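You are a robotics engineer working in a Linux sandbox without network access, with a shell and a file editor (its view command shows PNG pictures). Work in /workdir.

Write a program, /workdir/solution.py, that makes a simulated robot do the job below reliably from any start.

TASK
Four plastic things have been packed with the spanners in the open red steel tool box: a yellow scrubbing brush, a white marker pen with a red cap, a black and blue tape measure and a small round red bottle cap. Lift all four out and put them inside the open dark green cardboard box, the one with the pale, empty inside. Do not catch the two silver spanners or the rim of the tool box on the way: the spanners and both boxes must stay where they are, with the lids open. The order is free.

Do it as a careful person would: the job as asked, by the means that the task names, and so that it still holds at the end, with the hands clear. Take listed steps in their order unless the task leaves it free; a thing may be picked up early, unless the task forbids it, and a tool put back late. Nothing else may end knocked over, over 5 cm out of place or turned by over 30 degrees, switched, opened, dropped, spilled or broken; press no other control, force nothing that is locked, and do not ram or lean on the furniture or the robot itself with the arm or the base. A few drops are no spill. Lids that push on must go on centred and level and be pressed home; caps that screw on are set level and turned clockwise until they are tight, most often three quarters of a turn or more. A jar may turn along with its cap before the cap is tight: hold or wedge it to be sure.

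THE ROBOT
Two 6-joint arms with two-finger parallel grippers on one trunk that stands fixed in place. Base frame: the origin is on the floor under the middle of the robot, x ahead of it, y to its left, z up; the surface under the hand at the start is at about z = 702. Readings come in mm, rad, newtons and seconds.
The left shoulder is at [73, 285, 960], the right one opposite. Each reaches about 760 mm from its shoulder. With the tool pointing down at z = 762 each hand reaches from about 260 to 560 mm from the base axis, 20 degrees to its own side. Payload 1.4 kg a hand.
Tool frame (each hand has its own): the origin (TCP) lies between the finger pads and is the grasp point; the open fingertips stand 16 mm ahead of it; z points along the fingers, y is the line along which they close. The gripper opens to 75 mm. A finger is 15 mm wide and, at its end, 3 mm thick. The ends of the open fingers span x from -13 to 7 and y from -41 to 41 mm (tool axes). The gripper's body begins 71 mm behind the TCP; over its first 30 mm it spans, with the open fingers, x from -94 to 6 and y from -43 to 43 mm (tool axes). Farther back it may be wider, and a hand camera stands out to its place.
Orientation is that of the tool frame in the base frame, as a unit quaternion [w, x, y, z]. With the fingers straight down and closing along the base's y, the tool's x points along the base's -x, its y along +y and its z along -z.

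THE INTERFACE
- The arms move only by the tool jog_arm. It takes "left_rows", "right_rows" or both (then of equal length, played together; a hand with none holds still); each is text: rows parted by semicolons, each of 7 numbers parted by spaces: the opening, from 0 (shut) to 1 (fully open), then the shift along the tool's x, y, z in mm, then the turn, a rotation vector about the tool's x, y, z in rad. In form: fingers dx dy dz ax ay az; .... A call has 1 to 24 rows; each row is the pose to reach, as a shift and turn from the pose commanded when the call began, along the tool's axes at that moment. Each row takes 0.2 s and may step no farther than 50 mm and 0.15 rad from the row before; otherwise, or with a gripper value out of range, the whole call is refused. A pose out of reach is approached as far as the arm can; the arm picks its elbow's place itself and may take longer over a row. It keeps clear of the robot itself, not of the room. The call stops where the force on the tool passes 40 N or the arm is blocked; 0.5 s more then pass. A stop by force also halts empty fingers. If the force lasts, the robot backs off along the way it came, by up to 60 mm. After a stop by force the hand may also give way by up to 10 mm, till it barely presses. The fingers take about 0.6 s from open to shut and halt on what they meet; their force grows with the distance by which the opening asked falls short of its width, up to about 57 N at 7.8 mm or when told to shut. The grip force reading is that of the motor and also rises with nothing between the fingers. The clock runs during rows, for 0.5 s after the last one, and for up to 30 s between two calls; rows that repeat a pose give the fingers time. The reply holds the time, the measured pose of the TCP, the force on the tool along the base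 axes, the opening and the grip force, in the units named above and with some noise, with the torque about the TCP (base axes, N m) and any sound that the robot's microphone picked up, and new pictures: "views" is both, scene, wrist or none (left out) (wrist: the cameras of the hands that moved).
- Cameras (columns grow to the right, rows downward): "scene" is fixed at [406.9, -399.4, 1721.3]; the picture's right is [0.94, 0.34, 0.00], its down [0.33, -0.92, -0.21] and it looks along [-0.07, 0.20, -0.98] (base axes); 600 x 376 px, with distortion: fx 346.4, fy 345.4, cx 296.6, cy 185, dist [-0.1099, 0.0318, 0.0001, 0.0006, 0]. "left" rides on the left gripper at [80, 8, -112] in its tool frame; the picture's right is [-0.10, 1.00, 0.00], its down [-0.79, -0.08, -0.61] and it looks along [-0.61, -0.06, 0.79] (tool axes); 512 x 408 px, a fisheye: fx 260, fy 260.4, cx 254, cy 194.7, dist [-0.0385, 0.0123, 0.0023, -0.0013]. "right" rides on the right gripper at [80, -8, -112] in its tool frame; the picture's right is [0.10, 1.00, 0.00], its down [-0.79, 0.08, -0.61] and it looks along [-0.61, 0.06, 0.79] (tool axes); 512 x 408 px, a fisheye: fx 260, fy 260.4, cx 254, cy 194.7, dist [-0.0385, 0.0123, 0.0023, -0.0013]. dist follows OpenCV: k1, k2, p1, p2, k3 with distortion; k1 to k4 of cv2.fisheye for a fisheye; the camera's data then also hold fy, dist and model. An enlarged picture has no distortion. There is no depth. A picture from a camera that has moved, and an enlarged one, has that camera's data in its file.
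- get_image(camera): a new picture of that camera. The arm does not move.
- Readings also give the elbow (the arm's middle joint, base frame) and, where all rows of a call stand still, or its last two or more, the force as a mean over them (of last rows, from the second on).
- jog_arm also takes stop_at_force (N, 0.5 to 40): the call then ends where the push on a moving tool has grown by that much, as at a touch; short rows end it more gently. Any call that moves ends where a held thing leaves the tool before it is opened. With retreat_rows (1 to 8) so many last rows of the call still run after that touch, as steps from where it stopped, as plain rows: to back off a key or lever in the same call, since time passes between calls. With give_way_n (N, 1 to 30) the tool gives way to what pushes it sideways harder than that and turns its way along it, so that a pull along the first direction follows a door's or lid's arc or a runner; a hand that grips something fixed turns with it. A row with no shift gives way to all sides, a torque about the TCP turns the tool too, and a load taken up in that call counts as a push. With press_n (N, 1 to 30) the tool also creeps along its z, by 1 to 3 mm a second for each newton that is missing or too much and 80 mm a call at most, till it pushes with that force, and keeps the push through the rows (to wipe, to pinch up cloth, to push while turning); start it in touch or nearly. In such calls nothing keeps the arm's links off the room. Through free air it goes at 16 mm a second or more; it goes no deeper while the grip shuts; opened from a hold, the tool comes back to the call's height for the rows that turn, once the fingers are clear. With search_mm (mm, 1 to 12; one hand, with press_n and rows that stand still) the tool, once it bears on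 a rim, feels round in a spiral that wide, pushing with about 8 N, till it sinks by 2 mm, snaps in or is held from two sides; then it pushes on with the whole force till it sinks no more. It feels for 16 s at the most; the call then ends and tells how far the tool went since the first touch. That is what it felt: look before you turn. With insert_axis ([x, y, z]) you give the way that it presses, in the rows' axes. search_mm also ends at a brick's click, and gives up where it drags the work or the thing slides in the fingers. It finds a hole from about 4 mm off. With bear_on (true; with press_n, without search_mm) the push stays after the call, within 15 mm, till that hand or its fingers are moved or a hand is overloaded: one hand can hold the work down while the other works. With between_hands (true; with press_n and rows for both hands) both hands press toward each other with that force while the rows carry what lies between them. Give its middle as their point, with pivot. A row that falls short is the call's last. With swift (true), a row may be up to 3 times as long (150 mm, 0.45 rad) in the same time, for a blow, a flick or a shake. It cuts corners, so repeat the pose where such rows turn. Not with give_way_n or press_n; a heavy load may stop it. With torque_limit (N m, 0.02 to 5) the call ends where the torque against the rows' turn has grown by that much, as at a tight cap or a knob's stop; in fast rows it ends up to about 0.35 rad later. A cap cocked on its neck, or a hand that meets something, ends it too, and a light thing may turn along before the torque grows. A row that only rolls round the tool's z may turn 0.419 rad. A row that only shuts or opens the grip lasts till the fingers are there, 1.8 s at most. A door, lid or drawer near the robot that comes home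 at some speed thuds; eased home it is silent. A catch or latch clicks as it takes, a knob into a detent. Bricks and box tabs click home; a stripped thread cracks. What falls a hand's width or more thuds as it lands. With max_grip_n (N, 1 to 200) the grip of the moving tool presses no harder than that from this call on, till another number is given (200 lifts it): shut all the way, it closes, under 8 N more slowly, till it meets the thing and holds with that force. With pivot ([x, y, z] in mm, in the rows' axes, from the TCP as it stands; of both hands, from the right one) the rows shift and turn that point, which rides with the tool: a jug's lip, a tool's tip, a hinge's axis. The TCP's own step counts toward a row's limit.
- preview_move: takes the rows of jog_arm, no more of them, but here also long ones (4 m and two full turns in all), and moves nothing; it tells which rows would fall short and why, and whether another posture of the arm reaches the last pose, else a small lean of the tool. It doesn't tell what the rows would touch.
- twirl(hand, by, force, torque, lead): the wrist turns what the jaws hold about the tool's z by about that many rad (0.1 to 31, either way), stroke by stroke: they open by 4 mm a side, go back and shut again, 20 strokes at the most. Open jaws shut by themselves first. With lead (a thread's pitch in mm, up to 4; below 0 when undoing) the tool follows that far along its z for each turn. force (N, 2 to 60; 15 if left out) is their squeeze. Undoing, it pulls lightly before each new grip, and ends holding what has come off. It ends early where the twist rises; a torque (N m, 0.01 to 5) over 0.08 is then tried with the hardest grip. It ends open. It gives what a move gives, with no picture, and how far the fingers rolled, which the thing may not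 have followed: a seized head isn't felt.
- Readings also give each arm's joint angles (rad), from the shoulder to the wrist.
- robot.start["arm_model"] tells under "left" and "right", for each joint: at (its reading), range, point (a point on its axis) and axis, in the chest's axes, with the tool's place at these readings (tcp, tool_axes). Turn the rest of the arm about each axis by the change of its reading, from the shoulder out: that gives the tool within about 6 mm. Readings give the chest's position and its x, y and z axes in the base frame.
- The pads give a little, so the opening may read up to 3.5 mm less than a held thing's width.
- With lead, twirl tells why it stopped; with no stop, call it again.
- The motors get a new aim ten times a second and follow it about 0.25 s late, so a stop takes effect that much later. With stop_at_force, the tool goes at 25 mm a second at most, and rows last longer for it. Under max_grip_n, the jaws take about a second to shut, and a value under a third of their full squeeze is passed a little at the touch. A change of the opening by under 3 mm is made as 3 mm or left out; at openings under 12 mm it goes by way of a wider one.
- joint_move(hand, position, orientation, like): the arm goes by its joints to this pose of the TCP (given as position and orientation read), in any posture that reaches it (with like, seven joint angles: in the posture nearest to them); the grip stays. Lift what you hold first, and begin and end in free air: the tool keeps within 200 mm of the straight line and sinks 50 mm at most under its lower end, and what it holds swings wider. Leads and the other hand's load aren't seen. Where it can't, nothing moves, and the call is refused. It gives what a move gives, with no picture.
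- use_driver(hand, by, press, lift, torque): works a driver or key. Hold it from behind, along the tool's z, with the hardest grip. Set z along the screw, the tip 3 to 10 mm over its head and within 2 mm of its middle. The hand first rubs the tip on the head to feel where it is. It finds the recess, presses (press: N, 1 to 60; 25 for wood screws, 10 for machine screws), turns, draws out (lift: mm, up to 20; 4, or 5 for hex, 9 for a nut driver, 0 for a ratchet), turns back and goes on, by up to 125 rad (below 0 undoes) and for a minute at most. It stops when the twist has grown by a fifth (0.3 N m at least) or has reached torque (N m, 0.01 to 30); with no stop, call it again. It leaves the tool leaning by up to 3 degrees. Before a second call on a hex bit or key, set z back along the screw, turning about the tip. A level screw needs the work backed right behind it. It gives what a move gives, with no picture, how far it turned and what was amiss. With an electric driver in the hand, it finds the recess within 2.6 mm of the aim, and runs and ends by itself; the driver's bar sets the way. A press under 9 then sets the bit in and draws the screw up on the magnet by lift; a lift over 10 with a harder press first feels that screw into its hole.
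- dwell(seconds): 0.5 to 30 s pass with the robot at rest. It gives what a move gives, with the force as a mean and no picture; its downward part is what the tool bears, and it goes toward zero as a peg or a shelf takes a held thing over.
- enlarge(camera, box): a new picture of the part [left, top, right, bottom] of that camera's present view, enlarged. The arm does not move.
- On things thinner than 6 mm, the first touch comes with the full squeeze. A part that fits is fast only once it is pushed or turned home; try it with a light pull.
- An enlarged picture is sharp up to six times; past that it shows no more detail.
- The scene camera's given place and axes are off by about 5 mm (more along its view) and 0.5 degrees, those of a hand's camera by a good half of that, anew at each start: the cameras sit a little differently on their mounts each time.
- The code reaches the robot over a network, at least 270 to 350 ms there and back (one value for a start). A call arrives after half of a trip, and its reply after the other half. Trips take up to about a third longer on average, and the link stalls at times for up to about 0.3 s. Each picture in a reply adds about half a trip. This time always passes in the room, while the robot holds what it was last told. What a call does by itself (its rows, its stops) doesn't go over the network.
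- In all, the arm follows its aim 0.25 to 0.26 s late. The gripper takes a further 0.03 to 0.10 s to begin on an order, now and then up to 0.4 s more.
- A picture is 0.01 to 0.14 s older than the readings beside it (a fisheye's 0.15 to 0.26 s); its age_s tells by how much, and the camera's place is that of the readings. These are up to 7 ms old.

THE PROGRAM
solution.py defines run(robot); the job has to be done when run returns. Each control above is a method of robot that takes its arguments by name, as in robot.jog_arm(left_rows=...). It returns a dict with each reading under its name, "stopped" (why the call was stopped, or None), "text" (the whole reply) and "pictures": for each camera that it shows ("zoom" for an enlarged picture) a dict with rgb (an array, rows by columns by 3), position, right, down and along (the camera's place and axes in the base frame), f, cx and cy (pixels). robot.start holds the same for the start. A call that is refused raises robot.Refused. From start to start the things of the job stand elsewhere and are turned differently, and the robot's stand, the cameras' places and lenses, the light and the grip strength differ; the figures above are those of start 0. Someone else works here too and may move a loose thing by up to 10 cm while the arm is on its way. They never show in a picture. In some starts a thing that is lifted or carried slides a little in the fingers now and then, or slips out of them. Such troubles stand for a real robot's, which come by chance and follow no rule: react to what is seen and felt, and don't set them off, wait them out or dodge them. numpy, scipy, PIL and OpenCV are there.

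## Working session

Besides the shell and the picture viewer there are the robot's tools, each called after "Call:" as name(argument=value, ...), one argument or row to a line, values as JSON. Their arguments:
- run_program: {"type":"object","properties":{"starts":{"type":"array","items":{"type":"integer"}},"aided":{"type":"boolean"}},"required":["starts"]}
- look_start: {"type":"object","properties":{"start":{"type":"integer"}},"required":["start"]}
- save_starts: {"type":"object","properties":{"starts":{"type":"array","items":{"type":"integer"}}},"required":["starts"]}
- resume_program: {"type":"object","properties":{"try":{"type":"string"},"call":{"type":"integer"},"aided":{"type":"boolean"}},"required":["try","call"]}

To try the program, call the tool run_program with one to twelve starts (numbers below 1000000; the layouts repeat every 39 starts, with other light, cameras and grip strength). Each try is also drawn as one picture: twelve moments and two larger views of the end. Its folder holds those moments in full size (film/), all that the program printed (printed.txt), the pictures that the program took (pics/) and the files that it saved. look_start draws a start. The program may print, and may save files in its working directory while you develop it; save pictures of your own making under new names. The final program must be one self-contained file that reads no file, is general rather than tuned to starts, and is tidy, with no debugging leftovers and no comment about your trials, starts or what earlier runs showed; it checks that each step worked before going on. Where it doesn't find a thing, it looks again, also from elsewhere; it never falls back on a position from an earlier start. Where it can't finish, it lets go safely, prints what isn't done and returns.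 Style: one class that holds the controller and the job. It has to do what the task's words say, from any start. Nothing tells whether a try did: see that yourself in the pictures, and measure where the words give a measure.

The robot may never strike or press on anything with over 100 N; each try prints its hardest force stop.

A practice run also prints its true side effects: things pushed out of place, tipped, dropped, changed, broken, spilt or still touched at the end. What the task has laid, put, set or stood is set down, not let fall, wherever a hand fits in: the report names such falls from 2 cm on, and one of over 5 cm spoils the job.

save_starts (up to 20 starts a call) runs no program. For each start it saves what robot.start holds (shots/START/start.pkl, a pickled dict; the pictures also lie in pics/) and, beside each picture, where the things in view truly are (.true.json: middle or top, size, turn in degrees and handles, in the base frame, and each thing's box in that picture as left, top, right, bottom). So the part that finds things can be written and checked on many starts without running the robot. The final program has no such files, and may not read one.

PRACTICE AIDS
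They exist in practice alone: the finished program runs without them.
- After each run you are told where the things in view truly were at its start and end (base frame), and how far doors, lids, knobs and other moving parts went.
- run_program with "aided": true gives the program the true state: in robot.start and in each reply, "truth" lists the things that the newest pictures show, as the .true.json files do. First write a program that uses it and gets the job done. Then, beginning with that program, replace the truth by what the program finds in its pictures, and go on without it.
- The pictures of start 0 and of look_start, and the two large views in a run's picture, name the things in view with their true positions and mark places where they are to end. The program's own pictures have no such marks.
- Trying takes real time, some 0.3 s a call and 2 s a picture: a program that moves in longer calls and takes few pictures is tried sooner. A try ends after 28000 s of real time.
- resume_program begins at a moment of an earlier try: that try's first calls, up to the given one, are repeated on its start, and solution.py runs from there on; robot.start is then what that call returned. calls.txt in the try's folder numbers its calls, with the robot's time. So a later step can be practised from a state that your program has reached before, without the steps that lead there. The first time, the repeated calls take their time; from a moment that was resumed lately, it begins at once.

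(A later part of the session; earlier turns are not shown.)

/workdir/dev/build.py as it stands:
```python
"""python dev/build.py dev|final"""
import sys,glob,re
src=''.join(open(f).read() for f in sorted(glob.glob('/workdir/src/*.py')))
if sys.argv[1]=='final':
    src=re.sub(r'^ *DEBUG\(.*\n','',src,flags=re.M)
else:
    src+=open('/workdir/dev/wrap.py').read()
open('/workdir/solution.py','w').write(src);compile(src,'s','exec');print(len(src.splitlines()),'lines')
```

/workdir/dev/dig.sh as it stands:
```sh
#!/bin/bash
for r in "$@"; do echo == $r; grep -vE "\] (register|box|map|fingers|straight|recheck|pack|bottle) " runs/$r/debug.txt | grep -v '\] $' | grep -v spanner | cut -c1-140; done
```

Call:
resume_program(
  try="023_start3924",
  call=31,
)

```text
start 3924: the program ran to its end; ended at 648 s after 111 calls; force stops 0; side effects: none; picture: runs/029_start3924/film.png
truly, at the start (base frame, mm): scrubbing brush middle [659.0, 3.0, 747.0], turned -90.0 degrees; green brake pad box middle [472.0, -316.0, 737.0], turned 173.0 degrees; marker pen middle [539.0, 0.0, 714.0], turned -90.0 degrees; tape measure middle [428.0, 40.0, 738.0], turned -90.0 degrees; lid middle [429.0, -50.0, 716.0], turned -90.0 degrees; spanner middle [604.0, 37.0, 709.0], turned -90.0 degrees; spanner middle [489.0, 10.0, 708.0], turned -90.0 degrees; left tool box latch middle [409.0, -109.0, 764.0], turned to 0.0 degrees (shut 0.0, open 60.0); green brake pad box lid middle [452.0, -476.0, 840.0], turned to 150.0 degrees (shut 0.0, open 150.0); fuel bottle cap middle [650.0, -300.0, 886.0], turned -90.0 degrees; tool box lid middle [549.0, 186.0, 896.0], turned to 100.0 degrees (shut 0.0, open 100.0); fuel bottle middle [650.0, -300.0, 797.0], turned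 -90.0 degrees; red tool box middle [549.0, 20.0, 740.0], turned 0.0 degrees; right tool box latch middle [689.0, -109.0, 764.0], turned to 0.0 degrees (shut 0.0, open 60.0); crimper anvil middle [569.0, 694.0, 819.0], slid to -0.0 (shut 0.0, open 11.0); rubber mallet middle [444.0, 653.0, 732.0], turned -126.0 degrees
truly, at the end (base frame, mm): scrubbing brush middle [492.0, -311.0, 747.0], turned -35.0 degrees; green brake pad box middle [473.0, -315.0, 737.0], turned 173.0 degrees; marker pen middle [450.0, -342.0, 714.0], turned 158.0 degrees; tape measure middle [424.0, -344.0, 736.0], turned -126.0 degrees; lid middle [545.0, -277.0, 716.0], turned 122.0 degrees; spanner middle [604.0, 37.0, 709.0], turned -90.0 degrees; spanner middle [486.0, 11.0, 708.0], turned -93.0 degrees; green brake pad box lid middle [452.0, -475.0, 840.0], turned to 150.0 degrees (shut 0.0, open 150.0)
truly, parts that move: left tool box latch turns from 0 (shut) to 60 (open) degrees: 0 at the start, 0 to 0 on the way, 0 at the end; green brake pad box lid turns from 0 (shut) to 150 (open) degrees: 150 at the start, 150 to 150 on the way, 150 at the end; tool box lid turns from 0 (shut) to 100 (open) degrees: 100 at the start, 100 to 100 on the way, 100 at the end; right tool box latch turns from 0 (shut) to 60 (open) degrees: 0 at the start, 0 to 0 on the way, 0 at the end; crimper anvil slides from 0 (shut) to 11 (open) mm: -0 at the start, -0 to -0 on the way, -0 at the end; parts scale tare button slides from 0 (shut) to 2 (open) mm: -0 at the start, -0 to -0 on the way, -0 at the end
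Trouble: the right hand does not get to the tape measure
Trouble: the right arm is 31 mm off its path
All four things are in the green box.
```

```bash
cd /workdir && cp -r src src_v10 && python dev/build.py final && python dev/unused.py; grep -nE "DEBUG|traceback|pickle|open\(|truth" solution.py; grep -nE "#|\"\"\"" solution.py | grep -iE "start [0-9]|trial|run [0-9]|earlier|layout|practice"; wc solution.py; python -m pyflakes solution.py 2>&1 | head
```

```text
1962 lines
method __init__
top run
fields []
undefined []
  1962  13260 106310 solution.py
python3.13: No module named pyflakes
```

```bash
cd /workdir && cat dev/build.py && dev/dig.sh 029_start3924 | tail -32
```

```text
"""python dev/build.py dev|final"""
import sys,glob,re
src=''.join(open(f).read() for f in sorted(glob.glob('/workdir/src/*.py')))
if sys.argv[1]=='final':
    src=re.sub(r'^ *DEBUG\(.*\n','',src,flags=re.M)
else:
    src+=open('/workdir/dev/wrap.py').read()
open('/workdir/solution.py','w').write(src);compile(src,'s','exec');print(len(src.splitlines()),'lines')
== 029_start3924
[3 178s] found brush steel [661.6   1.9 705. ] -90.26 1.0
[3 178s] found tape measure steel [511.4 -16.  720. ] 176.51 0.0
[3 178s] found bottle cap steel [431.5 -51.5 716. ] 12.64 1.0
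[3 178s] found marker pen card [ 499.4 -313.8  714.2] 171.51 1.0
[3 178s] move tape measure right 22.74 63.29 width 68 to [ 459.3 -318.6  740. ]
[10 272s] PRINT Trouble: the right hand does not get to the tape measure
[15 283s] move tape measure right 20.54 58.96 width 68 to [ 473.3 -314.9  740. ]
[20 334s] PRINT Trouble: the right arm is 31 mm off its path
[25 344s] drag tape measure left 28.62 4.99 [32.5 56.3] [16.5 16.5]
[41 400s] found tape measure steel [533.6  15.5 720. ] -177.43 0.0
[41 400s] move marker pen right 2.8 6.58 width 16.5 to [ 453.1 -346.5  714.2]
[46 429s] grip marker pen 15.9 [-0.1  0.4 -0.7]
[50 438s] put marker pen [-1.  -0.4 -0.9] [-4.1, 0.2, 3.1] 15.9
[56 449s] move tape measure right 4.24 48.11 width 67 to [ 407.  -320.6  740. ]
[62 497s] grip tape measure 66.8 [ 0.1 -1.4  0.8]
[66 508s] put tape measure [-1.7 -0.2 -5.9] [-2.2, 0.6, -1.4] 66.8
[73 521s] move bottle cap right 5.55 16.48 width 40 to [ 544.8 -276.8  716. ]
[79 560s] grip bottle cap 38.7 [-0.3  0.9 -1.2]
[83 573s] put bottle cap [ 1.6 -0.4 -2.6] [-2.6, -0.5, 2.7] 38.7
[90 586s] move brush right 6.2 27.86 width 26 to [ 498.9 -310.   705. ]
[97 619s] grip brush 22.4 [ 0.3 -0.6 -0.1]
[98 624s] load [ 1.5  1.4 -7.3  0.9 -1.8] 0.96
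[98 624s] landing [ -1.1 -14.4  -6. ] [20.4 12.6 14.2 22.8 25.4]
[99 627s] load [ 0.8  0.  -0.5 -0.4 -0.2] 0.96
[99 627s] landing [-0.5 -4.3 -1.6] [25.8 17.6 15.2 13.2 12.5]
[101 634s] put brush [ 0.6 -0.2 -2.9] [-0.4, 0.0, 0.9] 22.4
[107 646s] PRINT All four things are in the green box.
[107 646s] end real 796 cpu 237
```

```bash
cd /workdir && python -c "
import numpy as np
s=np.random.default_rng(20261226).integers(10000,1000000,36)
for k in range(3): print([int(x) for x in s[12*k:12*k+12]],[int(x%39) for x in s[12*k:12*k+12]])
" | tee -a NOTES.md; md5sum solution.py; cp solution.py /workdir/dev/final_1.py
```

```text
[290491, 385581, 407392, 976115, 522431, 64300, 222020, 730581, 633997, 347704, 626608, 236860] [19, 27, 37, 23, 26, 28, 32, 33, 13, 19, 34, 13]
[368431, 658322, 824948, 228294, 533737, 835069, 126758, 18957, 400152, 521592, 35680, 854713] [37, 2, 20, 27, 22, 1, 8, 3, 12, 6, 34, 28]
[827939, 385934, 279947, 438929, 85767, 300610, 836518, 559060, 844241, 57457, 905906, 583959] [8, 29, 5, 23, 6, 37, 7, 34, 8, 10, 14, 12]
ca96f5b37af0f04154603dc2f8fe58df  solution.py
```

Call:
run_program(
  starts=[290491,385581,407392,976115,522431,64300,222020,730581,633997,347704,626608,236860],
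)

```text
start 290491: the program ran to its end; ended at 410 s after 82 calls; force stops 0; side effects: none; picture: runs/030_start290491/film.png
truly, at the start (base frame, mm): scrubbing brush middle [610.0, -73.0, 747.0], turned -90.0 degrees; green brake pad box middle [348.0, -358.0, 737.0], turned -88.0 degrees; marker pen middle [490.0, -76.0, 714.0], turned -90.0 degrees; tape measure middle [379.0, -36.0, 738.0], turned -90.0 degrees; lid middle [380.0, -126.0, 716.0], turned -90.0 degrees; spanner middle [555.0, -39.0, 709.0], turned -90.0 degrees; spanner middle [440.0, -66.0, 708.0], turned -90.0 degrees; left tool box latch middle [360.0, -185.0, 764.0], turned to 0.0 degrees (shut 0.0, open 60.0); green brake pad box lid middle [509.0, -355.0, 840.0], turned to 150.0 degrees (shut 0.0, open 150.0); red tool box middle [500.0, -56.0, 740.0], turned 0.0 degrees; tool box lid middle [500.0, 110.0, 896.0], turned to 100.0 degrees (shut 0.0, open 100.0); right tool box latch middle [640.0, -185.0, 764.0], turned to 0.0 degrees (shut 0.0, open 60.0); fuel bottle cap middle [700.0, -300.0, 886.0], turned -90.0 degrees; fuel bottle middle [700.0, -300.0, 797.0], turned -90.0 degrees
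truly, at the end (base frame, mm): scrubbing brush middle [388.0, -361.0, 747.0], turned -94.0 degrees; green brake pad box middle [348.0, -358.0, 737.0], turned -88.0 degrees; marker pen middle [298.0, -337.0, 714.0], turned 85.0 degrees; tape measure middle [333.0, -315.0, 738.0], turned 85.0 degrees; lid middle [316.0, -436.0, 716.0], turned -91.0 degrees; spanner middle [555.0, -39.0, 709.0], turned -90.0 degrees; spanner middle [440.0, -66.0, 708.0], turned -90.0 degrees
truly, parts that move: left tool box latch turns from 0 (shut) to 60 (open) degrees: 0 at the start, 0 to 0 on the way, 0 at the end; green brake pad box lid turns from 0 (shut) to 150 (open) degrees: 150 at the start, 150 to 150 on the way, 150 at the end; tool box lid turns from 0 (shut) to 100 (open) degrees: 100 at the start, 100 to 100 on the way, 100 at the end; right tool box latch turns from 0 (shut) to 60 (open) degrees: 0 at the start, 0 to 0 on the way, 0 at the end
Trouble: the marker pen is not where it was
All four things are in the green box.

start 385581: the program ran to its end; ended at 343 s after 74 calls; force stops 0; side effects: none; picture: runs/030_start385581/film.png
truly, at the start (base frame, mm): scrubbing brush middle [650.0, 3.0, 747.0], turned -90.0 degrees; green brake pad box middle [472.0, -361.0, 737.0], turned 87.0 degrees; marker pen middle [530.0, 0.0, 714.0], turned -90.0 degrees; tape measure middle [419.0, 40.0, 738.0], turned -90.0 degrees; lid middle [420.0, -50.0, 716.0], turned -90.0 degrees; spanner middle [595.0, 37.0, 709.0], turned -90.0 degrees; spanner middle [480.0, 10.0, 708.0], turned -90.0 degrees; tool box lid middle [540.0, 186.0, 896.0], turned to 100.0 degrees (shut 0.0, open 100.0); green brake pad box lid middle [311.0, -352.0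, 840.0], turned to 150.0 degrees (shut 0.0, open 150.0); left tool box latch middle [400.0, -109.0, 764.0], turned to 0.0 degrees (shut 0.0, open 60.0); red tool box middle [540.0, 20.0, 740.0], turned 0.0 degrees; fuel bottle cap middle [650.0, -300.0, 886.0], turned -90.0 degrees; spark plugs carton middle [615.0, 275.0, 729.0], turned -99.0 degrees; fuel bottle middle [650.0, -300.0, 797.0], turned -90.0 degrees
truly, at the end (base frame, mm): scrubbing brush middle [501.0, -372.0, 747.0], turned -100.0 degrees; green brake pad box middle [472.0, -361.0, 737.0], turned 87.0 degrees; marker pen middle [429.0, -332.0, 714.0], turned 86.0 degrees; tape measure middle [459.0, -318.0, 738.0], turned -100.0 degrees; lid middle [436.0, -433.0, 716.0], turned -76.0 degrees; spanner middle [595.0, 37.0, 709.0], turned -90.0 degrees; spanner middle [480.0, 10.0, 708.0], turned -90.0 degrees; green brake pad box lid middle [311.0, -352.0, 840.0], turned to 150.0 degrees (shut 0.0, open 150.0)
truly, parts that move: tool box lid turns from 0 (shut) to 100 (open) degrees: 100 at the start, 100 to 100 on the way, 100 at the end; green brake pad box lid turns from 0 (shut) to 150 (open) degrees: 150 at the start, 150 to 150 on the way, 150 at the end; left tool box latch turns from 0 (shut) to 60 (open) degrees: 0 at the start, 0 to 0 on the way, 0 at the end; right tool box latch turns from 0 (shut) to 60 (open) degrees: 0 at the start, 0 to 0 on the way, 0 at the end; parts scale tare button slides from 0 (shut) to 2 (open) mm: -0 at the start, -0 to -0 on the way, -0 at the end
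All four things are in the green box.

start 407392: the program ran to its end; ended at 393 s after 83 calls; force stops 0; side effects: none; picture: runs/030_start407392/film.png
truly, at the start (base frame, mm): scrubbing brush middle [560.0, -103.0, 747.0], turned -90.0 degrees; green brake pad box middle [466.0, -417.0, 737.0], turned 14.0 degrees; marker pen middle [440.0, -106.0, 714.0], turned -90.0 degrees; tape measure middle [329.0, -66.0, 738.0], turned -90.0 degrees; lid middle [330.0, -156.0, 716.0], turned -90.0 degrees; spanner middle [505.0, -69.0, 709.0], turned -90.0 degrees; spanner middle [390.0, -96.0, 708.0], turned -90.0 degrees; tool box lid middle [450.0, 80.0, 896.0], turned to 100.0 degrees (shut 0.0, open 100.0); green brake pad box lid middle [427.0, -260.0, 840.0], turned to 150.0 degrees (shut 0.0, open 150.0); left tool box latch middle [310.0, -215.0, 764.0], turned to 0.0 degrees (shut 0.0, open 60.0); red tool box middle [450.0, -86.0, 740.0], turned 0.0 degrees; fuel bottle cap middle [650.0, -300.0, 886.0], turned -90.0 degrees; right tool box latch middle [590.0, -215.0, 764.0], turned to 0.0 degrees (shut 0.0, open 60.0); fuel bottle middle [650.0, -300.0, 797.0], turned -90.0 degrees
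truly, at the end (base frame, mm): scrubbing brush middle [470.0, -388.0, 747.0], turned -163.0 degrees; green brake pad box middle [467.0, -417.0, 737.0], turned 15.0 degrees; marker pen middle [490.0, -469.0, 715.0], turned -161.0 degrees; tape measure middle [513.0, -426.0, 738.0], turned -160.0 degrees; lid middle [396.0, -448.0, 716.0], turned -120.0 degrees; spanner middle [505.0, -69.0, 709.0], turned -90.0 degrees; spanner middle [390.0, -96.0, 708.0], turned -90.0 degrees; green brake pad box lid middle [428.0, -260.0, 840.0], turned to 150.0 degrees (shut 0.0, open 150.0); left tool box latch middle [310.0, -215.0, 764.0], turned to 0.0 degrees (shut 0.0, open 60.0)
truly, parts that move: tool box lid turns from 0 (shut) to 100 (open) degrees: 100 at the start, 100 to 100 on the way, 100 at the end; green brake pad box lid turns from 0 (shut) to 150 (open) degrees: 150 at the start, 150 to 150 on the way, 150 at the end; left tool box latch turns from 0 (shut) to 60 (open) degrees: 0 at the start, 0 to 0 on the way, 0 at the end; right tool box latch turns from 0 (shut) to 60 (open) degrees: 0 at the start, 0 to 0 on the way, 0 at the end; parts scale tare button slides from 0 (shut) to 2 (open) mm: -0 at the start, -0 to -0 on the way, -0 at the end
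Trouble: the brush is not where it was
All four things are in the green box.

start 976115: the program ran to its end; ended at 330 s after 73 calls; force stops 0; side effects: none; picture: runs/030_start976115/film.png
truly, at the start (base frame, mm): scrubbing brush middle [510.0, -144.0, 747.0], turned -90.0 degrees; green brake pad box middle [388.0, -477.0, 737.0], turned -104.0 degrees; marker pen middle [390.0, -147.0, 714.0], turned -90.0 degrees; tape measure middle [279.0, -107.0, 738.0], turned -90.0 degrees; lid middle [280.0, -197.0, 716.0], turned -90.0 degrees; spanner middle [455.0, -110.0, 709.0], turned -90.0 degrees; spanner middle [340.0, -137.0, 708.0], turned -90.0 degrees; left tool box latch middle [260.0, -256.0, 764.0], turned to 0.0 degrees (shut 0.0, open 60.0); tool box lid middle [401.0, 38.0, 896.0], turned to 100.0 degrees (shut 0.0, open 100.0); red tool box middle [400.0, -127.0, 740.0], turned 0.0 degrees; fuel bottle cap middle [600.0, -300.0, 886.0], turned -90.0 degrees; spark plugs carton middle [565.0, 275.0, 729.0], turned -99.0 degrees; right tool box latch middle [540.0, -257.0, 764.0], turned to 0.0 degrees (shut 0.0, open 60.0); green brake pad box lid middle [545.0, -516.0, 840.0], turned to 150.0 degrees (shut 0.0, open 150.0); fuel bottle middle [600.0, -300.0, 797.0], turned -90.0 degrees; crimper anvil middle [518.0, 694.0, 819.0], slid to -0.0 (shut 0.0, open 11.0)
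truly, at the end (base frame, mm): scrubbing brush middle [420.0, -486.0, 747.0], turned -108.0 degrees; green brake pad box middle [388.0, -477.0, 737.0], turned -103.0 degrees; marker pen middle [344.0, -447.0, 714.0], turned 76.0 degrees; tape measure middle [384.0, -423.0, 738.0], turned 72.0 degrees; lid middle [340.0, -544.0, 716.0], turned -94.0 degrees; spanner middle [455.0, -110.0, 709.0], turned -90.0 degrees; spanner middle [340.0, -137.0, 708.0], turned -90.0 degrees; left tool box latch middle [260.0, -256.0, 764.0], turned to 0.0 degrees (shut 0.0, open 60.0)
truly, parts that move: left tool box latch turns from 0 (shut) to 60 (open) degrees: 0 at the start, 0 to 0 on the way, 0 at the end; tool box lid turns from 0 (shut) to 100 (open) degrees: 100 at the start, 100 to 100 on the way, 100 at the end; right tool box latch turns from 0 (shut) to 60 (open) degrees: 0 at the start, 0 to 0 on the way, 0 at the end; green brake pad box lid turns from 0 (shut) to 150 (open) degrees: 150 at the start, 150 to 150 on the way, 150 at the end; crimper anvil slides from 0 (shut) to 11 (open) mm: -0 at the start, -0 to -0 on the way, -0 at the end; crimper jaws turns from 0 (shut) to 6 (open) degrees: -0 at the start, -0 to -0 on the way, -0 at the end
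All four things are in the green box.

start 522431: the program ran to its end; ended at 544 s after 109 calls; force stops 0; side effects: none; picture: runs/030_start522431/film.png
truly, at the start (base frame, mm): scrubbing brush middle [560.0, -94.0, 747.0], turned -90.0 degrees; green brake pad box middle [376.0, -350.0, 737.0], turned 18.0 degrees; marker pen middle [440.0, -97.0, 714.0], turned -90.0 degrees; tape measure middle [329.0, -57.0, 738.0], turned -90.0 degrees; lid middle [330.0, -147.0, 716.0], turned -90.0 degrees; spanner middle [505.0, -60.0, 709.0], turned -90.0 degrees; spanner middle [390.0, -87.0, 708.0], turned -90.0 degrees; green brake pad box lid middle [328.0, -196.0, 840.0], turned to 150.0 degrees (shut 0.0, open 150.0); fuel bottle cap middle [650.0, -300.0, 886.0], turned -90.0 degrees; right tool box latch middle [590.0, -206.0, 764.0], turned to 0.0 degrees (shut 0.0, open 60.0); red tool box middle [450.0, -77.0, 740.0], turned 0.0 degrees; tool box lid middle [450.0, 89.0, 896.0], turned to 100.0 degrees (shut 0.0, open 100.0); fuel bottle middle [650.0, -300.0, 797.0], turned -90.0 degrees; spark plugs carton middle [615.0, 275.0, 729.0], turned -99.0 degrees; crimper anvil middle [569.0, 694.0, 819.0], slid to -0.0 (shut 0.0, open 11.0); funnel middle [670.0, -440.0, 752.0], turned -90.0 degrees
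truly, at the end (base frame, mm): scrubbing brush middle [393.0, -381.0, 747.0], turned -164.0 degrees; green brake pad box middle [376.0, -350.0, 737.0], turned 18.0 degrees; marker pen middle [400.0, -329.0, 714.0], turned -166.0 degrees; tape measure middle [384.0, -298.0, 738.0], turned -163.0 degrees; lid middle [294.0, -347.0, 716.0], turned -84.0 degrees; spanner middle [505.0, -60.0, 709.0], turned -90.0 degrees; spanner middle [390.0, -87.0, 708.0], turned -90.0 degrees; green brake pad box lid middle [328.0, -196.0, 840.0], turned to 150.0 degrees (shut 0.0, open 150.0)
truly, parts that move: green brake pad box lid turns from 0 (shut) to 150 (open) degrees: 150 at the start, 150 to 150 on the way, 150 at the end; right tool box latch turns from 0 (shut) to 60 (open) degrees: 0 at the start, 0 to 0 on the way, 0 at the end; tool box lid turns from 0 (shut) to 100 (open) degrees: 100 at the start, 100 to 100 on the way, 100 at the end; crimper anvil slides from 0 (shut) to 11 (open) mm: -0 at the start, -0 to -0 on the way, -0 at the end; crimper jaws turns from 0 (shut) to 6 (open) degrees: -0 at the start, -0 to -0 on the way, -0 at the end; left tool box latch turns from 0 (shut) to 60 (open) degrees: 0 at the start, 0 to 0 on the way, 0 at the end; parts scale tare button slides from 0 (shut) to 2 (open) mm: -0 at the start, -0 to -0 on the way, -0 at the end
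Trouble: the right arm was stopped: stopped in row 9 (right hand): the held thing left the tool; the commanded pose is now the measured one
Trouble: the right arm was stopped: stopped in row 6 (right hand): the held thing left the tool; the commanded pose is now the measured one
All four things are in the green box.

start 64300: the program ran to its end; ended at 574 s after 120 calls; force stops 0; side effects: none; picture: runs/030_start64300/film.png
truly, at the start (base frame, mm): scrubbing brush middle [592.0, 3.0, 747.0], turned -90.0 degrees; green brake pad box middle [294.0, -215.0, 737.0], turned -12.0 degrees; marker pen middle [472.0, 0.0, 714.0], turned -90.0 degrees; tape measure middle [361.0, 40.0, 738.0], turned -90.0 degrees; lid middle [362.0, -50.0, 716.0], turned -90.0 degrees; spanner middle [537.0, 37.0, 709.0], turned -90.0 degrees; spanner middle [422.0, 10.0, 708.0], turned -90.0 degrees; tool box lid middle [482.0, 186.0, 896.0], turned to 100.0 degrees (shut 0.0, open 100.0); green brake pad box lid middle [330.0, -58.0, 840.0], turned to 150.0 degrees (shut 0.0, open 150.0); red tool box middle [482.0, 20.0, 740.0], turned 0.0 degrees; fuel bottle cap middle [600.0, -300.0, 886.0], turned -90.0 degrees; fuel bottle middle [600.0, -300.0, 797.0], turned -90.0 degrees; spark plugs carton middle [565.0, 275.0, 729.0], turned -99.0 degrees; right tool box latch middle [622.0, -109.0, 764.0], turned to 0.0 degrees (shut 0.0, open 60.0); funnel middle [620.0, -440.0, 752.0], turned -90.0 degrees
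truly, at the end (base frame, mm): scrubbing brush middle [299.0, -183.0, 747.0], turned -14.0 degrees; green brake pad box middle [295.0, -213.0, 737.0], turned -12.0 degrees; marker pen middle [269.0, -222.0, 714.0], turned 163.0 degrees; tape measure middle [261.0, -253.0, 738.0], turned -14.0 degrees; lid middle [355.0, -263.0, 716.0], turned 134.0 degrees; spanner middle [537.0, 37.0, 709.0], turned -90.0 degrees; spanner middle [422.0, 10.0, 708.0], turned -90.0 degrees
truly, parts that move: tool box lid turns from 0 (shut) to 100 (open) degrees: 100 at the start, 100 to 100 on the way, 100 at the end; green brake pad box lid turns from 0 (shut) to 150 (open) degrees: 150 at the start, 149.5 to 150 on the way, 149.7 at the end; right tool box latch turns from 0 (shut) to 60 (open) degrees: 0 at the start, 0 to 0 on the way, 0 at the end; crimper anvil slides from 0 (shut) to 11 (open) mm: -0 at the start, -0 to -0 on the way, -0 at the end; left tool box latch turns from 0 (shut) to 60 (open) degrees: 0 at the start, 0 to 0 on the way, -0 at the end; parts scale tare button slides from 0 (shut) to 2 (open) mm: -0 at the start, -0 to -0 on the way, -0 at the end
Trouble: the right hand does not get to the brush
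All four things are in the green box.

start 222020: the program ran to its end; ended at 424 s after 90 calls; force stops 0; side effects: none; picture: runs/030_start222020/film.png
truly, at the start (base frame, mm): scrubbing brush middle [620.0, 103.0, 747.0], turned -90.0 degrees; green brake pad box middle [475.0, -165.0, 737.0], turned 55.0 degrees; marker pen middle [500.0, 100.0, 714.0], turned -90.0 degrees; tape measure middle [390.0, 140.0, 738.0], turned -90.0 degrees; lid middle [390.0, 50.0, 716.0], turned -90.0 degrees; spanner middle [565.0, 137.0, 709.0], turned -90.0 degrees; spanner middle [450.0, 110.0, 708.0], turned -90.0 degrees; green brake pad box lid middle [344.0, -71.0, 840.0], turned to 150.0 degrees (shut 0.0, open 150.0); tool box lid middle [510.0, 286.0, 896.0], turned to 100.0 degrees (shut 0.0, open 100.0); left tool box latch middle [370.0, -9.0, 764.0], turned to 0.0 degrees (shut 0.0, open 60.0); red tool box middle [510.0, 120.0, 740.0], turned 0.0 degrees; right tool box latch middle [650.0, -9.0, 764.0], turned to 0.0 degrees (shut 0.0, open 60.0)
truly, at the end (base frame, mm): scrubbing brush middle [449.0, -151.0, 747.0], turned -125.0 degrees; green brake pad box middle [473.0, -165.0, 737.0], turned 55.0 degrees; marker pen middle [536.0, -181.0, 715.0], turned -123.0 degrees; tape measure middle [513.0, -147.0, 738.0], turned -118.0 degrees; lid middle [464.0, -229.0, 716.0], turned -45.0 degrees; spanner middle [565.0, 137.0, 709.0], turned -90.0 degrees; spanner middle [450.0, 110.0, 708.0], turned -90.0 degrees
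truly, parts that move: green brake pad box lid turns from 0 (shut) to 150 (open) degrees: 150 at the start, 150 to 150 on the way, 150 at the end; tool box lid turns from 0 (shut) to 100 (open) degrees: 100 at the start, 100 to 100 on the way, 100 at the end; left tool box latch turns from 0 (shut) to 60 (open) degrees: 0 at the start, 0 to 0 on the way, 0 at the end; right tool box latch turns from 0 (shut) to 60 (open) degrees: 0 at the start, 0 to 0 on the way, 0 at the end; parts scale tare button slides from 0 (shut) to 2 (open) mm: -0 at the start, -0 to -0 on the way, -0 at the end
All four things are in the green box.

start 730581: the program ran to its end; ended at 890 s after 184 calls; force stops 0; side effects: none; picture: runs/030_start730581/film.png
truly, at the start (base frame, mm): scrubbing brush middle [660.0, 137.0, 747.0], turned -90.0 degrees; green brake pad box middle [464.0, -118.0, 737.0], turned -10.0 degrees; marker pen middle [540.0, 134.0, 714.0], turned -90.0 degrees; tape measure middle [429.0, 174.0, 738.0], turned -90.0 degrees; lid middle [430.0, 84.0, 716.0], turned -90.0 degrees; spanner middle [605.0, 171.0, 709.0], turned -90.0 degrees; spanner middle [490.0, 144.0, 708.0], turned -90.0 degrees; tool box lid middle [550.0, 320.0, 896.0], turned to 100.0 degrees (shut 0.0, open 100.0); green brake pad box lid middle [495.0, 40.0, 840.0], turned to 150.0 degrees (shut 0.0, open 150.0); red tool box middle [550.0, 154.0, 740.0], turned 0.0 degrees; right tool box latch middle [690.0, 25.0, 764.0], turned to 0.0 degrees (shut 0.0, open 60.0)
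truly, at the end (base frame, mm): scrubbing brush middle [471.0, -90.0, 747.0], turned -16.0 degrees; green brake pad box middle [464.0, -117.0, 737.0], turned -11.0 degrees; marker pen middle [433.0, -149.0, 713.0], turned -9.0 degrees; tape measure middle [391.0, -115.0, 738.0], turned -11.0 degrees; lid middle [535.0, -160.0, 716.0], turned -101.0 degrees; spanner middle [605.0, 171.0, 709.0], turned -90.0 degrees; spanner middle [529.0, 141.0, 708.0], turned -97.0 degrees
truly, parts that move: tool box lid turns from 0 (shut) to 100 (open) degrees: 100 at the start, 100 to 100 on the way, 100 at the end; green brake pad box lid turns from 0 (shut) to 150 (open) degrees: 150 at the start, 150 to 150 on the way, 150 at the end; right tool box latch turns from 0 (shut) to 60 (open) degrees: 0 at the start, 0 to 0 on the way, 0 at the end; left tool box latch turns from 0 (shut) to 60 (open) degrees: 0 at the start, 0 to 0 on the way, 0 at the end; parts scale tare button slides from 0 (shut) to 2 (open) mm: -0 at the start, -0 to -0 on the way, -0 at the end
Trouble: the marker pen is not where it was
Trouble: the right arm was stopped: stopped in row 1 (right hand): the held thing left the tool; the commanded pose is now the measured one
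Trouble: the left arm was stopped: stopped in row 8 (left hand): the held thing left the tool; the commanded pose is now the measured one
Trouble: the left arm is 39 mm off its path
Trouble: the left arm was stopped: stopped in row 8 (left hand): the held thing left the tool; the commanded pose is now the measured one
Trouble: the left arm was stopped: stopped in row 10 (left hand): the held thing left the tool; the commanded pose is now the measured one
All four things are in the green box.

start 633997: the program ran to its end; ended at 346 s after 73 calls; force stops 0; side effects: none; picture: runs/030_start633997/film.png
truly, at the start (base frame, mm): scrubbing brush middle [560.0, -105.0, 747.0], turned -90.0 degrees; green brake pad box middle [316.0, -397.0, 737.0], turned -106.0 degrees; marker pen middle [440.0, -108.0, 714.0], turned -90.0 degrees; tape measure middle [329.0, -68.0, 738.0], turned -90.0 degrees; lid middle [330.0, -158.0, 716.0], turned -90.0 degrees; spanner middle [505.0, -71.0, 709.0], turned -90.0 degrees; spanner middle [390.0, -98.0, 708.0], turned -90.0 degrees; left tool box latch middle [310.0, -217.0, 764.0], turned to 0.0 degrees (shut 0.0, open 60.0); green brake pad box lid middle [471.0, -443.0, 840.0], turned to 150.0 degrees (shut 0.0, open 150.0); tool box lid middle [450.0, 78.0, 896.0], turned to 100.0 degrees (shut 0.0, open 100.0); red tool box middle [450.0, -88.0, 740.0], turned 0.0 degrees; fuel bottle cap middle [650.0, -350.0, 886.0], turned -90.0 degrees; right tool box latch middle [590.0, -217.0, 764.0], turned to 0.0 degrees (shut 0.0, open 60.0); crimper anvil middle [569.0, 644.0, 819.0], slid to -0.0 (shut 0.0, open 11.0); spark plugs carton middle [615.0, 225.0, 729.0], turned -99.0 degrees;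 rubber mallet middle [444.0, 603.0, 732.0], turned -126.0 degrees
truly, at the end (base frame, mm): scrubbing brush middle [281.0, -400.0, 747.0], turned 71.0 degrees; green brake pad box middle [317.0, -397.0, 737.0], turned -106.0 degrees; marker pen middle [370.0, -425.0, 713.0], turned 79.0 degrees; tape measure middle [323.0, -449.0, 738.0], turned -115.0 degrees; lid middle [351.0, -329.0, 716.0], turned 87.0 degrees; spanner middle [505.0, -71.0, 709.0], turned -90.0 degrees; spanner middle [390.0, -98.0, 708.0], turned -90.0 degrees; green brake pad box lid middle [471.0, -443.0, 840.0], turned to 150.0 degrees (shut 0.0, open 150.0); left tool box latch middle [310.0, -217.0, 764.0], turned to 0.0 degrees (shut 0.0, open 60.0)
truly, parts that move: left tool box latch turns from 0 (shut) to 60 (open) degrees: 0 at the start, 0 to 0 on the way, 0 at the end; green brake pad box lid turns from 0 (shut) to 150 (open) degrees: 150 at the start, 150 to 150 on the way, 150 at the end; tool box lid turns from 0 (shut) to 100 (open) degrees: 100 at the start, 100 to 100 on the way, 100 at the end; right tool box latch turns from 0 (shut) to 60 (open) degrees: 0 at the start, 0 to 0 on the way, 0 at the end; crimper anvil slides from 0 (shut) to 11 (open) mm: -0 at the start, -0 to -0 on the way, -0 at the end; crimper jaws turns from 0 (shut) to 6 (open) degrees: -0 at the start, -0 to -0 on the way, -0 at the end
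All four things are in the green box.

start 347704: the program ran to its end; ended at 341 s after 73 calls; force stops 0; side effects: none; picture: runs/030_start347704/film.png
truly, at the start (base frame, mm): scrubbing brush middle [610.0, -73.0, 747.0], turned -90.0 degrees; green brake pad box middle [348.0, -358.0, 737.0], turned -88.0 degrees; marker pen middle [490.0, -76.0, 714.0], turned -90.0 degrees; tape measure middle [379.0, -36.0, 738.0], turned -90.0 degrees; lid middle [380.0, -126.0, 716.0], turned -90.0 degrees; spanner middle [555.0, -39.0, 709.0], turned -90.0 degrees; spanner middle [440.0, -66.0, 708.0], turned -90.0 degrees; left tool box latch middle [360.0, -185.0, 764.0], turned to 0.0 degrees (shut 0.0, open 60.0); green brake pad box lid middle [509.0, -355.0, 840.0], turned to 150.0 degrees (shut 0.0, open 150.0); tool box lid middle [500.0, 110.0, 896.0], turned to 100.0 degrees (shut 0.0, open 100.0); red tool box middle [500.0, -56.0, 740.0], turned 0.0 degrees; right tool box latch middle [640.0, -185.0, 764.0], turned to 0.0 degrees (shut 0.0, open 60.0); fuel bottle cap middle [700.0, -300.0, 886.0], turned -90.0 degrees; fuel bottle middle [700.0, -300.0, 797.0], turned -90.0 degrees
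truly, at the end (base frame, mm): scrubbing brush middle [387.0, -368.0, 747.0], turned -92.0 degrees; green brake pad box middle [347.0, -358.0, 737.0], turned -89.0 degrees; marker pen middle [296.0, -377.0, 714.0], turned 85.0 degrees; tape measure middle [323.0, -389.0, 738.0], turned -97.0 degrees; lid middle [324.0, -286.0, 716.0], turned 112.0 degrees; spanner middle [555.0, -39.0, 709.0], turned -90.0 degrees; spanner middle [440.0, -66.0, 708.0], turned -90.0 degrees
truly, parts that move: left tool box latch turns from 0 (shut) to 60 (open) degrees: 0 at the start, 0 to 0 on the way, 0 at the end; green brake pad box lid turns from 0 (shut) to 150 (open) degrees: 150 at the start, 150 to 150 on the way, 150 at the end; tool box lid turns from 0 (shut) to 100 (open) degrees: 100 at the start, 100 to 100 on the way, 100 at the end; right tool box latch turns from 0 (shut) to 60 (open) degrees: 0 at the start, 0 to 0 on the way, 0 at the end
All four things are in the green box.

start 626608: the program ran to its end; ended at 396 s after 85 calls; force stops 0; side effects: none; picture: runs/030_start626608/film.png
truly, at the start (base frame, mm): scrubbing brush middle [712.0, 253.0, 747.0], turned -90.0 degrees; green brake pad box middle [445.0, -73.0, 737.0], turned 97.0 degrees; marker pen middle [592.0, 250.0, 714.0], turned -90.0 degrees; tape measure middle [481.0, 290.0, 738.0], turned -90.0 degrees; lid middle [482.0, 200.0, 716.0], turned -90.0 degrees; spanner middle [657.0, 287.0, 709.0], turned -90.0 degrees; spanner middle [542.0, 260.0, 708.0], turned -90.0 degrees; green brake pad box lid middle [284.0, -90.0, 840.0], turned to 150.0 degrees (shut 0.0, open 150.0); left tool box latch middle [462.0, 141.0, 764.0], turned to 0.0 degrees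 (shut 0.0, open 60.0); tool box lid middle [602.0, 436.0, 896.0], turned to 100.0 degrees (shut 0.0, open 100.0); red tool box middle [602.0, 270.0, 740.0], turned 0.0 degrees; fuel bottle cap middle [700.0, -50.0, 886.0], turned -90.0 degrees
truly, at the end (base frame, mm): scrubbing brush middle [483.0, -71.0, 747.0], turned -90.0 degrees; green brake pad box middle [445.0, -73.0, 737.0], turned 97.0 degrees; marker pen middle [396.0, -53.0, 714.0], turned 98.0 degrees; tape measure middle [424.0, -20.0, 738.0], turned 96.0 degrees; lid middle [442.0, -152.0, 716.0], turned -78.0 degrees; spanner middle [657.0, 287.0, 709.0], turned -90.0 degrees; spanner middle [542.0, 260.0, 708.0], turned -90.0 degrees
truly, parts that move: green brake pad box lid turns from 0 (shut) to 150 (open) degrees: 150 at the start, 150 to 150 on the way, 150 at the end; left tool box latch turns from 0 (shut) to 60 (open) degrees: 0 at the start, 0 to 0 on the way, 0 at the end; tool box lid turns from 0 (shut) to 100 (open) degrees: 100 at the start, 100 to 100 on the way, 100 at the end; right tool box latch turns from 0 (shut) to 60 (open) degrees: 0 at the start, 0 to 0 on the way, 0 at the end
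Trouble: the brush is not where it was
All four things are in the green box.

start 236860: the program ran to its end; ended at 370 s after 78 calls; force stops 0; side effects: none; picture: runs/030_start236860/film.png
truly, at the start (base frame, mm): scrubbing brush middle [560.0, -105.0, 747.0], turned -90.0 degrees; green brake pad box middle [316.0, -397.0, 737.0], turned -106.0 degrees; marker pen middle [440.0, -108.0, 714.0], turned -90.0 degrees; tape measure middle [329.0, -68.0, 738.0], turned -90.0 degrees; lid middle [330.0, -158.0, 716.0], turned -90.0 degrees; spanner middle [505.0, -71.0, 709.0], turned -90.0 degrees; spanner middle [390.0, -98.0, 708.0], turned -90.0 degrees; left tool box latch middle [310.0, -217.0, 764.0], turned to 0.0 degrees (shut 0.0, open 60.0); green brake pad box lid middle [471.0, -443.0, 840.0], turned to 150.0 degrees (shut 0.0, open 150.0); tool box lid middle [450.0, 78.0, 896.0], turned to 100.0 degrees (shut 0.0, open 100.0); fuel bottle cap middle [650.0, -350.0, 886.0], turned -90.0 degrees; right tool box latch middle [590.0, -217.0, 764.0], turned to 0.0 degrees (shut 0.0, open 60.0); red tool box middle [450.0, -88.0, 740.0], turned 0.0 degrees; crimper anvil middle [569.0, 644.0, 819.0], slid to -0.0 (shut 0.0, open 11.0); fuel bottle middle [650.0, -350.0, 797.0], turned -90.0 degrees; spark plugs carton middle [615.0, 225.0, 729.0], turned -99.0 degrees
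truly, at the end (base frame, mm): scrubbing brush middle [352.0, -397.0, 747.0], turned -109.0 degrees; green brake pad box middle [316.0, -397.0, 737.0], turned -106.0 degrees; marker pen middle [274.0, -372.0, 714.0], turned -109.0 degrees; tape measure middle [316.0, -346.0, 738.0], turned 70.0 degrees; lid middle [280.0, -465.0, 716.0], turned -61.0 degrees; spanner middle [505.0, -71.0, 709.0], turned -90.0 degrees; spanner middle [390.0, -98.0, 708.0], turned -90.0 degrees; green brake pad box lid middle [471.0, -443.0, 840.0], turned to 150.0 degrees (shut 0.0, open 150.0); left tool box latch middle [310.0, -217.0, 764.0], turned to 0.0 degrees (shut 0.0, open 60.0)
truly, parts that move: left tool box latch turns from 0 (shut) to 60 (open) degrees: 0 at the start, 0 to 0 on the way, 0 at the end; green brake pad box lid turns from 0 (shut) to 150 (open) degrees: 150 at the start, 150 to 150 on the way, 150 at the end; tool box lid turns from 0 (shut) to 100 (open) degrees: 100 at the start, 100 to 100 on the way, 100 at the end; right tool box latch turns from 0 (shut) to 60 (open) degrees: 0 at the start, 0 to 0 on the way, 0 at the end; crimper anvil slides from 0 (shut) to 11 (open) mm: -0 at the start, -0 to -0 on the way, -0 at the end; crimper jaws turns from 0 (shut) to 6 (open) degrees: -0 at the start, -0 to -0 on the way, -0 at the end
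Trouble: the brush is not where it was
All four things are in the green box.
```

```bash
cd /workdir; ls runs/030_start730581 runs/030_start730581/pics | head -120 | tr '\n' ' '; cat runs/030_start730581/calls.txt | awk '{printf "%s ", $0; if (NR%6==0) print ""}' | cut -c1-200
```

```text
runs/030_start730581: calls.txt film film.png pics printed.txt solution.py  runs/030_start730581/pics: 000_left.json 000_left.png 000_right.json 000_right.png 000_scene.json 000_scene.png 005_scene.json 005_scene.png 006_zoom.json 006_zoom.png 008_zoom.json 008_zoom.png 010_left.json 010_left.png 014_left.json 014_left.png 017_left.json 017_left.png 019_left.json 019_left.png 023_scene.json 023_scene.png 024_zoom.json 024_zoom.png 025_zoom.json 025_zoom.png 030_left.json 030_left.png 031_left.json 031_left.png 037_left.json 037_left.png 039_left.json 039_left.png 047_scene.json 047_scene.png 048_zoom.json 048_zoom.png 049_zoom.json 049_zoom.png 050_right.json 050_right.png 053_right.json 053_right.png 055_right.json 055_right.png 057_right.json 057_right.png 063_scene.json 063_scene.png 064_zoom.json 064_zoom.png 065_zoom.json 065_zoom.png 068_left.json 068_left.png 069_left.json 069_left.png 074_left.json 074_left.png 076_scene.json 076_scene.png 077_zoom.json 077_zoom.png 078_zoom.json 078_zoom.png 081_left.json 081_left.png 082_left.json 082_left.png 085_left.json 085_left.png 087_left.json 087_left.png 095_scene.json 095_scene.png 096_zoom.json 096_zoom.png 097_zoom.json 097_zoom.png 100_left.json 100_left.png 101_left.json 101_left.png 109_scene.json 109_scene.png 110_zoom.json 110_zoom.png 111_zoom.json 111_zoom.png 115_left.json 115_left.png 116_left.json 116_left.png 119_left.json 119_left.png 127_scene.json 127_scene.png 128_zoom.json 128_zoom.png 129_zoom.json 129_zoom.png 131_left.json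 131_left.png 132_left.json 132_left.png 136_left.json 136_left.png 137_left.json 137_left.png 145_scene.json 1 19.6 s jog_arm 2 26.1 s jog_arm 3 26.6 s get_image 4 34.8 s enlarge 5 40.7 s enlarge 6 71.2 s get_image 
7 78.3 s jog_arm 8 82.0 s jog_arm 9 84.2 s jog_arm 10 100.6 s jog_arm 11 104.3 s jog_arm 12 115.1 s jog_arm 
13 119.4 s jog_arm 14 119.8 s get_image 15 120.5 s enlarge 16 121.8 s enlarge 17 153.1 s jog_arm 18 173.2 s jog_arm 
19 177.1 s jog_arm 20 180.6 s jog_arm 21 184.0 s jog_arm 22 185.5 s jog_arm 23 187.6 s jog_arm 24 192.2 s jog_arm 
25 196.2 s jog_arm 26 198.7 s jog_arm 27 201.5 s jog_arm 28 203.5 s jog_arm 29 205.0 s jog_arm 30 206.3 s jog_arm 
31 213.8 s jog_arm 32 217.9 s jog_arm 33 218.3 s get_image 34 219.0 s enlarge 35 220.3 s enlarge 36 247.6 s get_image 
37 253.8 s jog_arm 38 257.3 s jog_arm 39 259.3 s jog_arm 40 273.6 s jog_arm 41 277.5 s jog_arm 42 283.5 s jog_arm 
43 285.1 s jog_arm 44 294.1 s jog_arm 45 299.2 s jog_arm 46 299.7 s get_image 47 300.4 s enlarge 48 301.5 s enlarge 
49 328.4 s jog_arm 50 340.7 s jog_arm 51 343.9 s jog_arm 52 347.9 s jog_arm 53 349.4 s jog_arm 54 351.5 s jog_arm 
55 355.0 s jog_arm 56 362.1 s jog_arm 57 362.5 s get_image 58 363.1 s enlarge 59 364.2 s enlarge 60 383.8 s jog_arm 
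61 393.6 s jog_arm 62 396.6 s jog_arm 63 400.0 s jog_arm 64 401.9 s jog_arm 65 407.3 s jog_arm 66 410.0 s jog_arm 
67 412.6 s jog_arm 68 414.5 s jog_arm 69 416.0 s jog_arm 70 417.3 s jog_arm 71 425.3 s jog_arm 72 429.5 s jog_arm 
73 429.9 s get_image 74 430.6 s enlarge 75 431.8 s enlarge 76 464.9 s jog_arm 77 472.8 s jog_arm 78 475.6 s jog_arm 
79 478.5 s jog_arm 80 480.6 s jog_arm 81 484.9 s jog_arm 82 488.8 s jog_arm 83 491.1 s jog_arm 84 500.4 s jog_arm 
85 500.9 s get_image 86 501.6 s enlarge 87 502.8 s enlarge 88 534.4 s jog_arm 89 541.0 s jog_arm 90 544.6 s jog_arm 
91 547.7 s jog_arm 92 550.9 s jog_arm 93 553.9 s jog_arm 94 555.6 s jog_arm 95 558.8 s jog_arm 96 561.1 s jog_arm 
97 562.7 s jog_arm 98 564.2 s jog_arm 99 570.2 s jog_arm 100 573.7 s jog_arm 101 574.1 s get_image 102 574.8 s enlarge 
103 576.0 s enlarge 104 585.9 s jog_arm 105 601.7 s jog_arm 106 604.8 s jog_arm 107 607.3 s jog_arm 108 610.0 s jog_arm 
109 615.9 s jog_arm 110 618.6 s jog_arm 111 621.3 s jog_arm 112 623.2 s jog_arm 113 624.8 s jog_arm 114 625.9 s jog_arm 
115 634.1 s jog_arm 116 638.9 s jog_arm 117 639.2 s get_image 118 639.9 s enlarge 119 641.2 s enlarge 120 645.0 s jog_arm 
121 659.6 s jog_arm 122 663.3 s jog_arm 123 666.3 s jog_arm 124 669.4 s jog_arm 125 670.9 s jog_arm 126 672.6 s jog_arm 
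127 676.5 s jog_arm 128 680.1 s jog_arm 129 685.8 s jog_arm 130 689.0 s jog_arm 131 691.2 s jog_arm 132 693.1 s jog_arm 
133 707.2 s jog_arm 134 711.2 s jog_arm 135 714.4 s jog_arm 136 717.0 s jog_arm 137 718.5 s jog_arm 138 720.5 s jog_arm 
139 722.0 s jog_arm 140 723.7 s jog_arm 141 730.2 s jog_arm 142 734.3 s jog_arm 143 734.7 s get_image 144 735.4 s enlarge 
145 736.5 s enlarge 146 742.6 s jog_arm 147 763.5 s jog_arm 148 767.4 s jog_arm 149 770.3 s jog_arm 150 772.2 s jog_arm 
151 776.3 s jog_arm 152 781.7 s jog_arm 153 785.4 s jog_arm 154 785.8 s get_image 155 786.5 s enlarge 156 787.7 s enlarge 
157 792.4 s jog_arm 158 808.9 s jog_arm 159 812.6 s jog_arm 160 815.5 s jog_arm 161 817.0 s jog_arm 162 819.0 s jog_arm 
163 823.3 s jog_arm 164 830.6 s jog_arm 165 831.0 s get_image 166 831.6 s enlarge 167 832.6 s enlarge 168 836.5 s jog_arm 
169 850.9 s jog_arm 170 854.4 s jog_arm 171 857.6 s jog_arm 172 859.1 s jog_arm 173 861.0 s jog_arm 174 865.8 s jog_arm 
175 869.7 s jog_arm 176 872.2 s jog_arm 177 874.1 s jog_arm 178 875.7 s jog_arm 179 877.0 s jog_arm 180 883.7 s jog_arm 
181 887.7 s jog_arm 182 888.1 s get_image 183 888.7 s enlarge 184 890.0 s enlarge 
```

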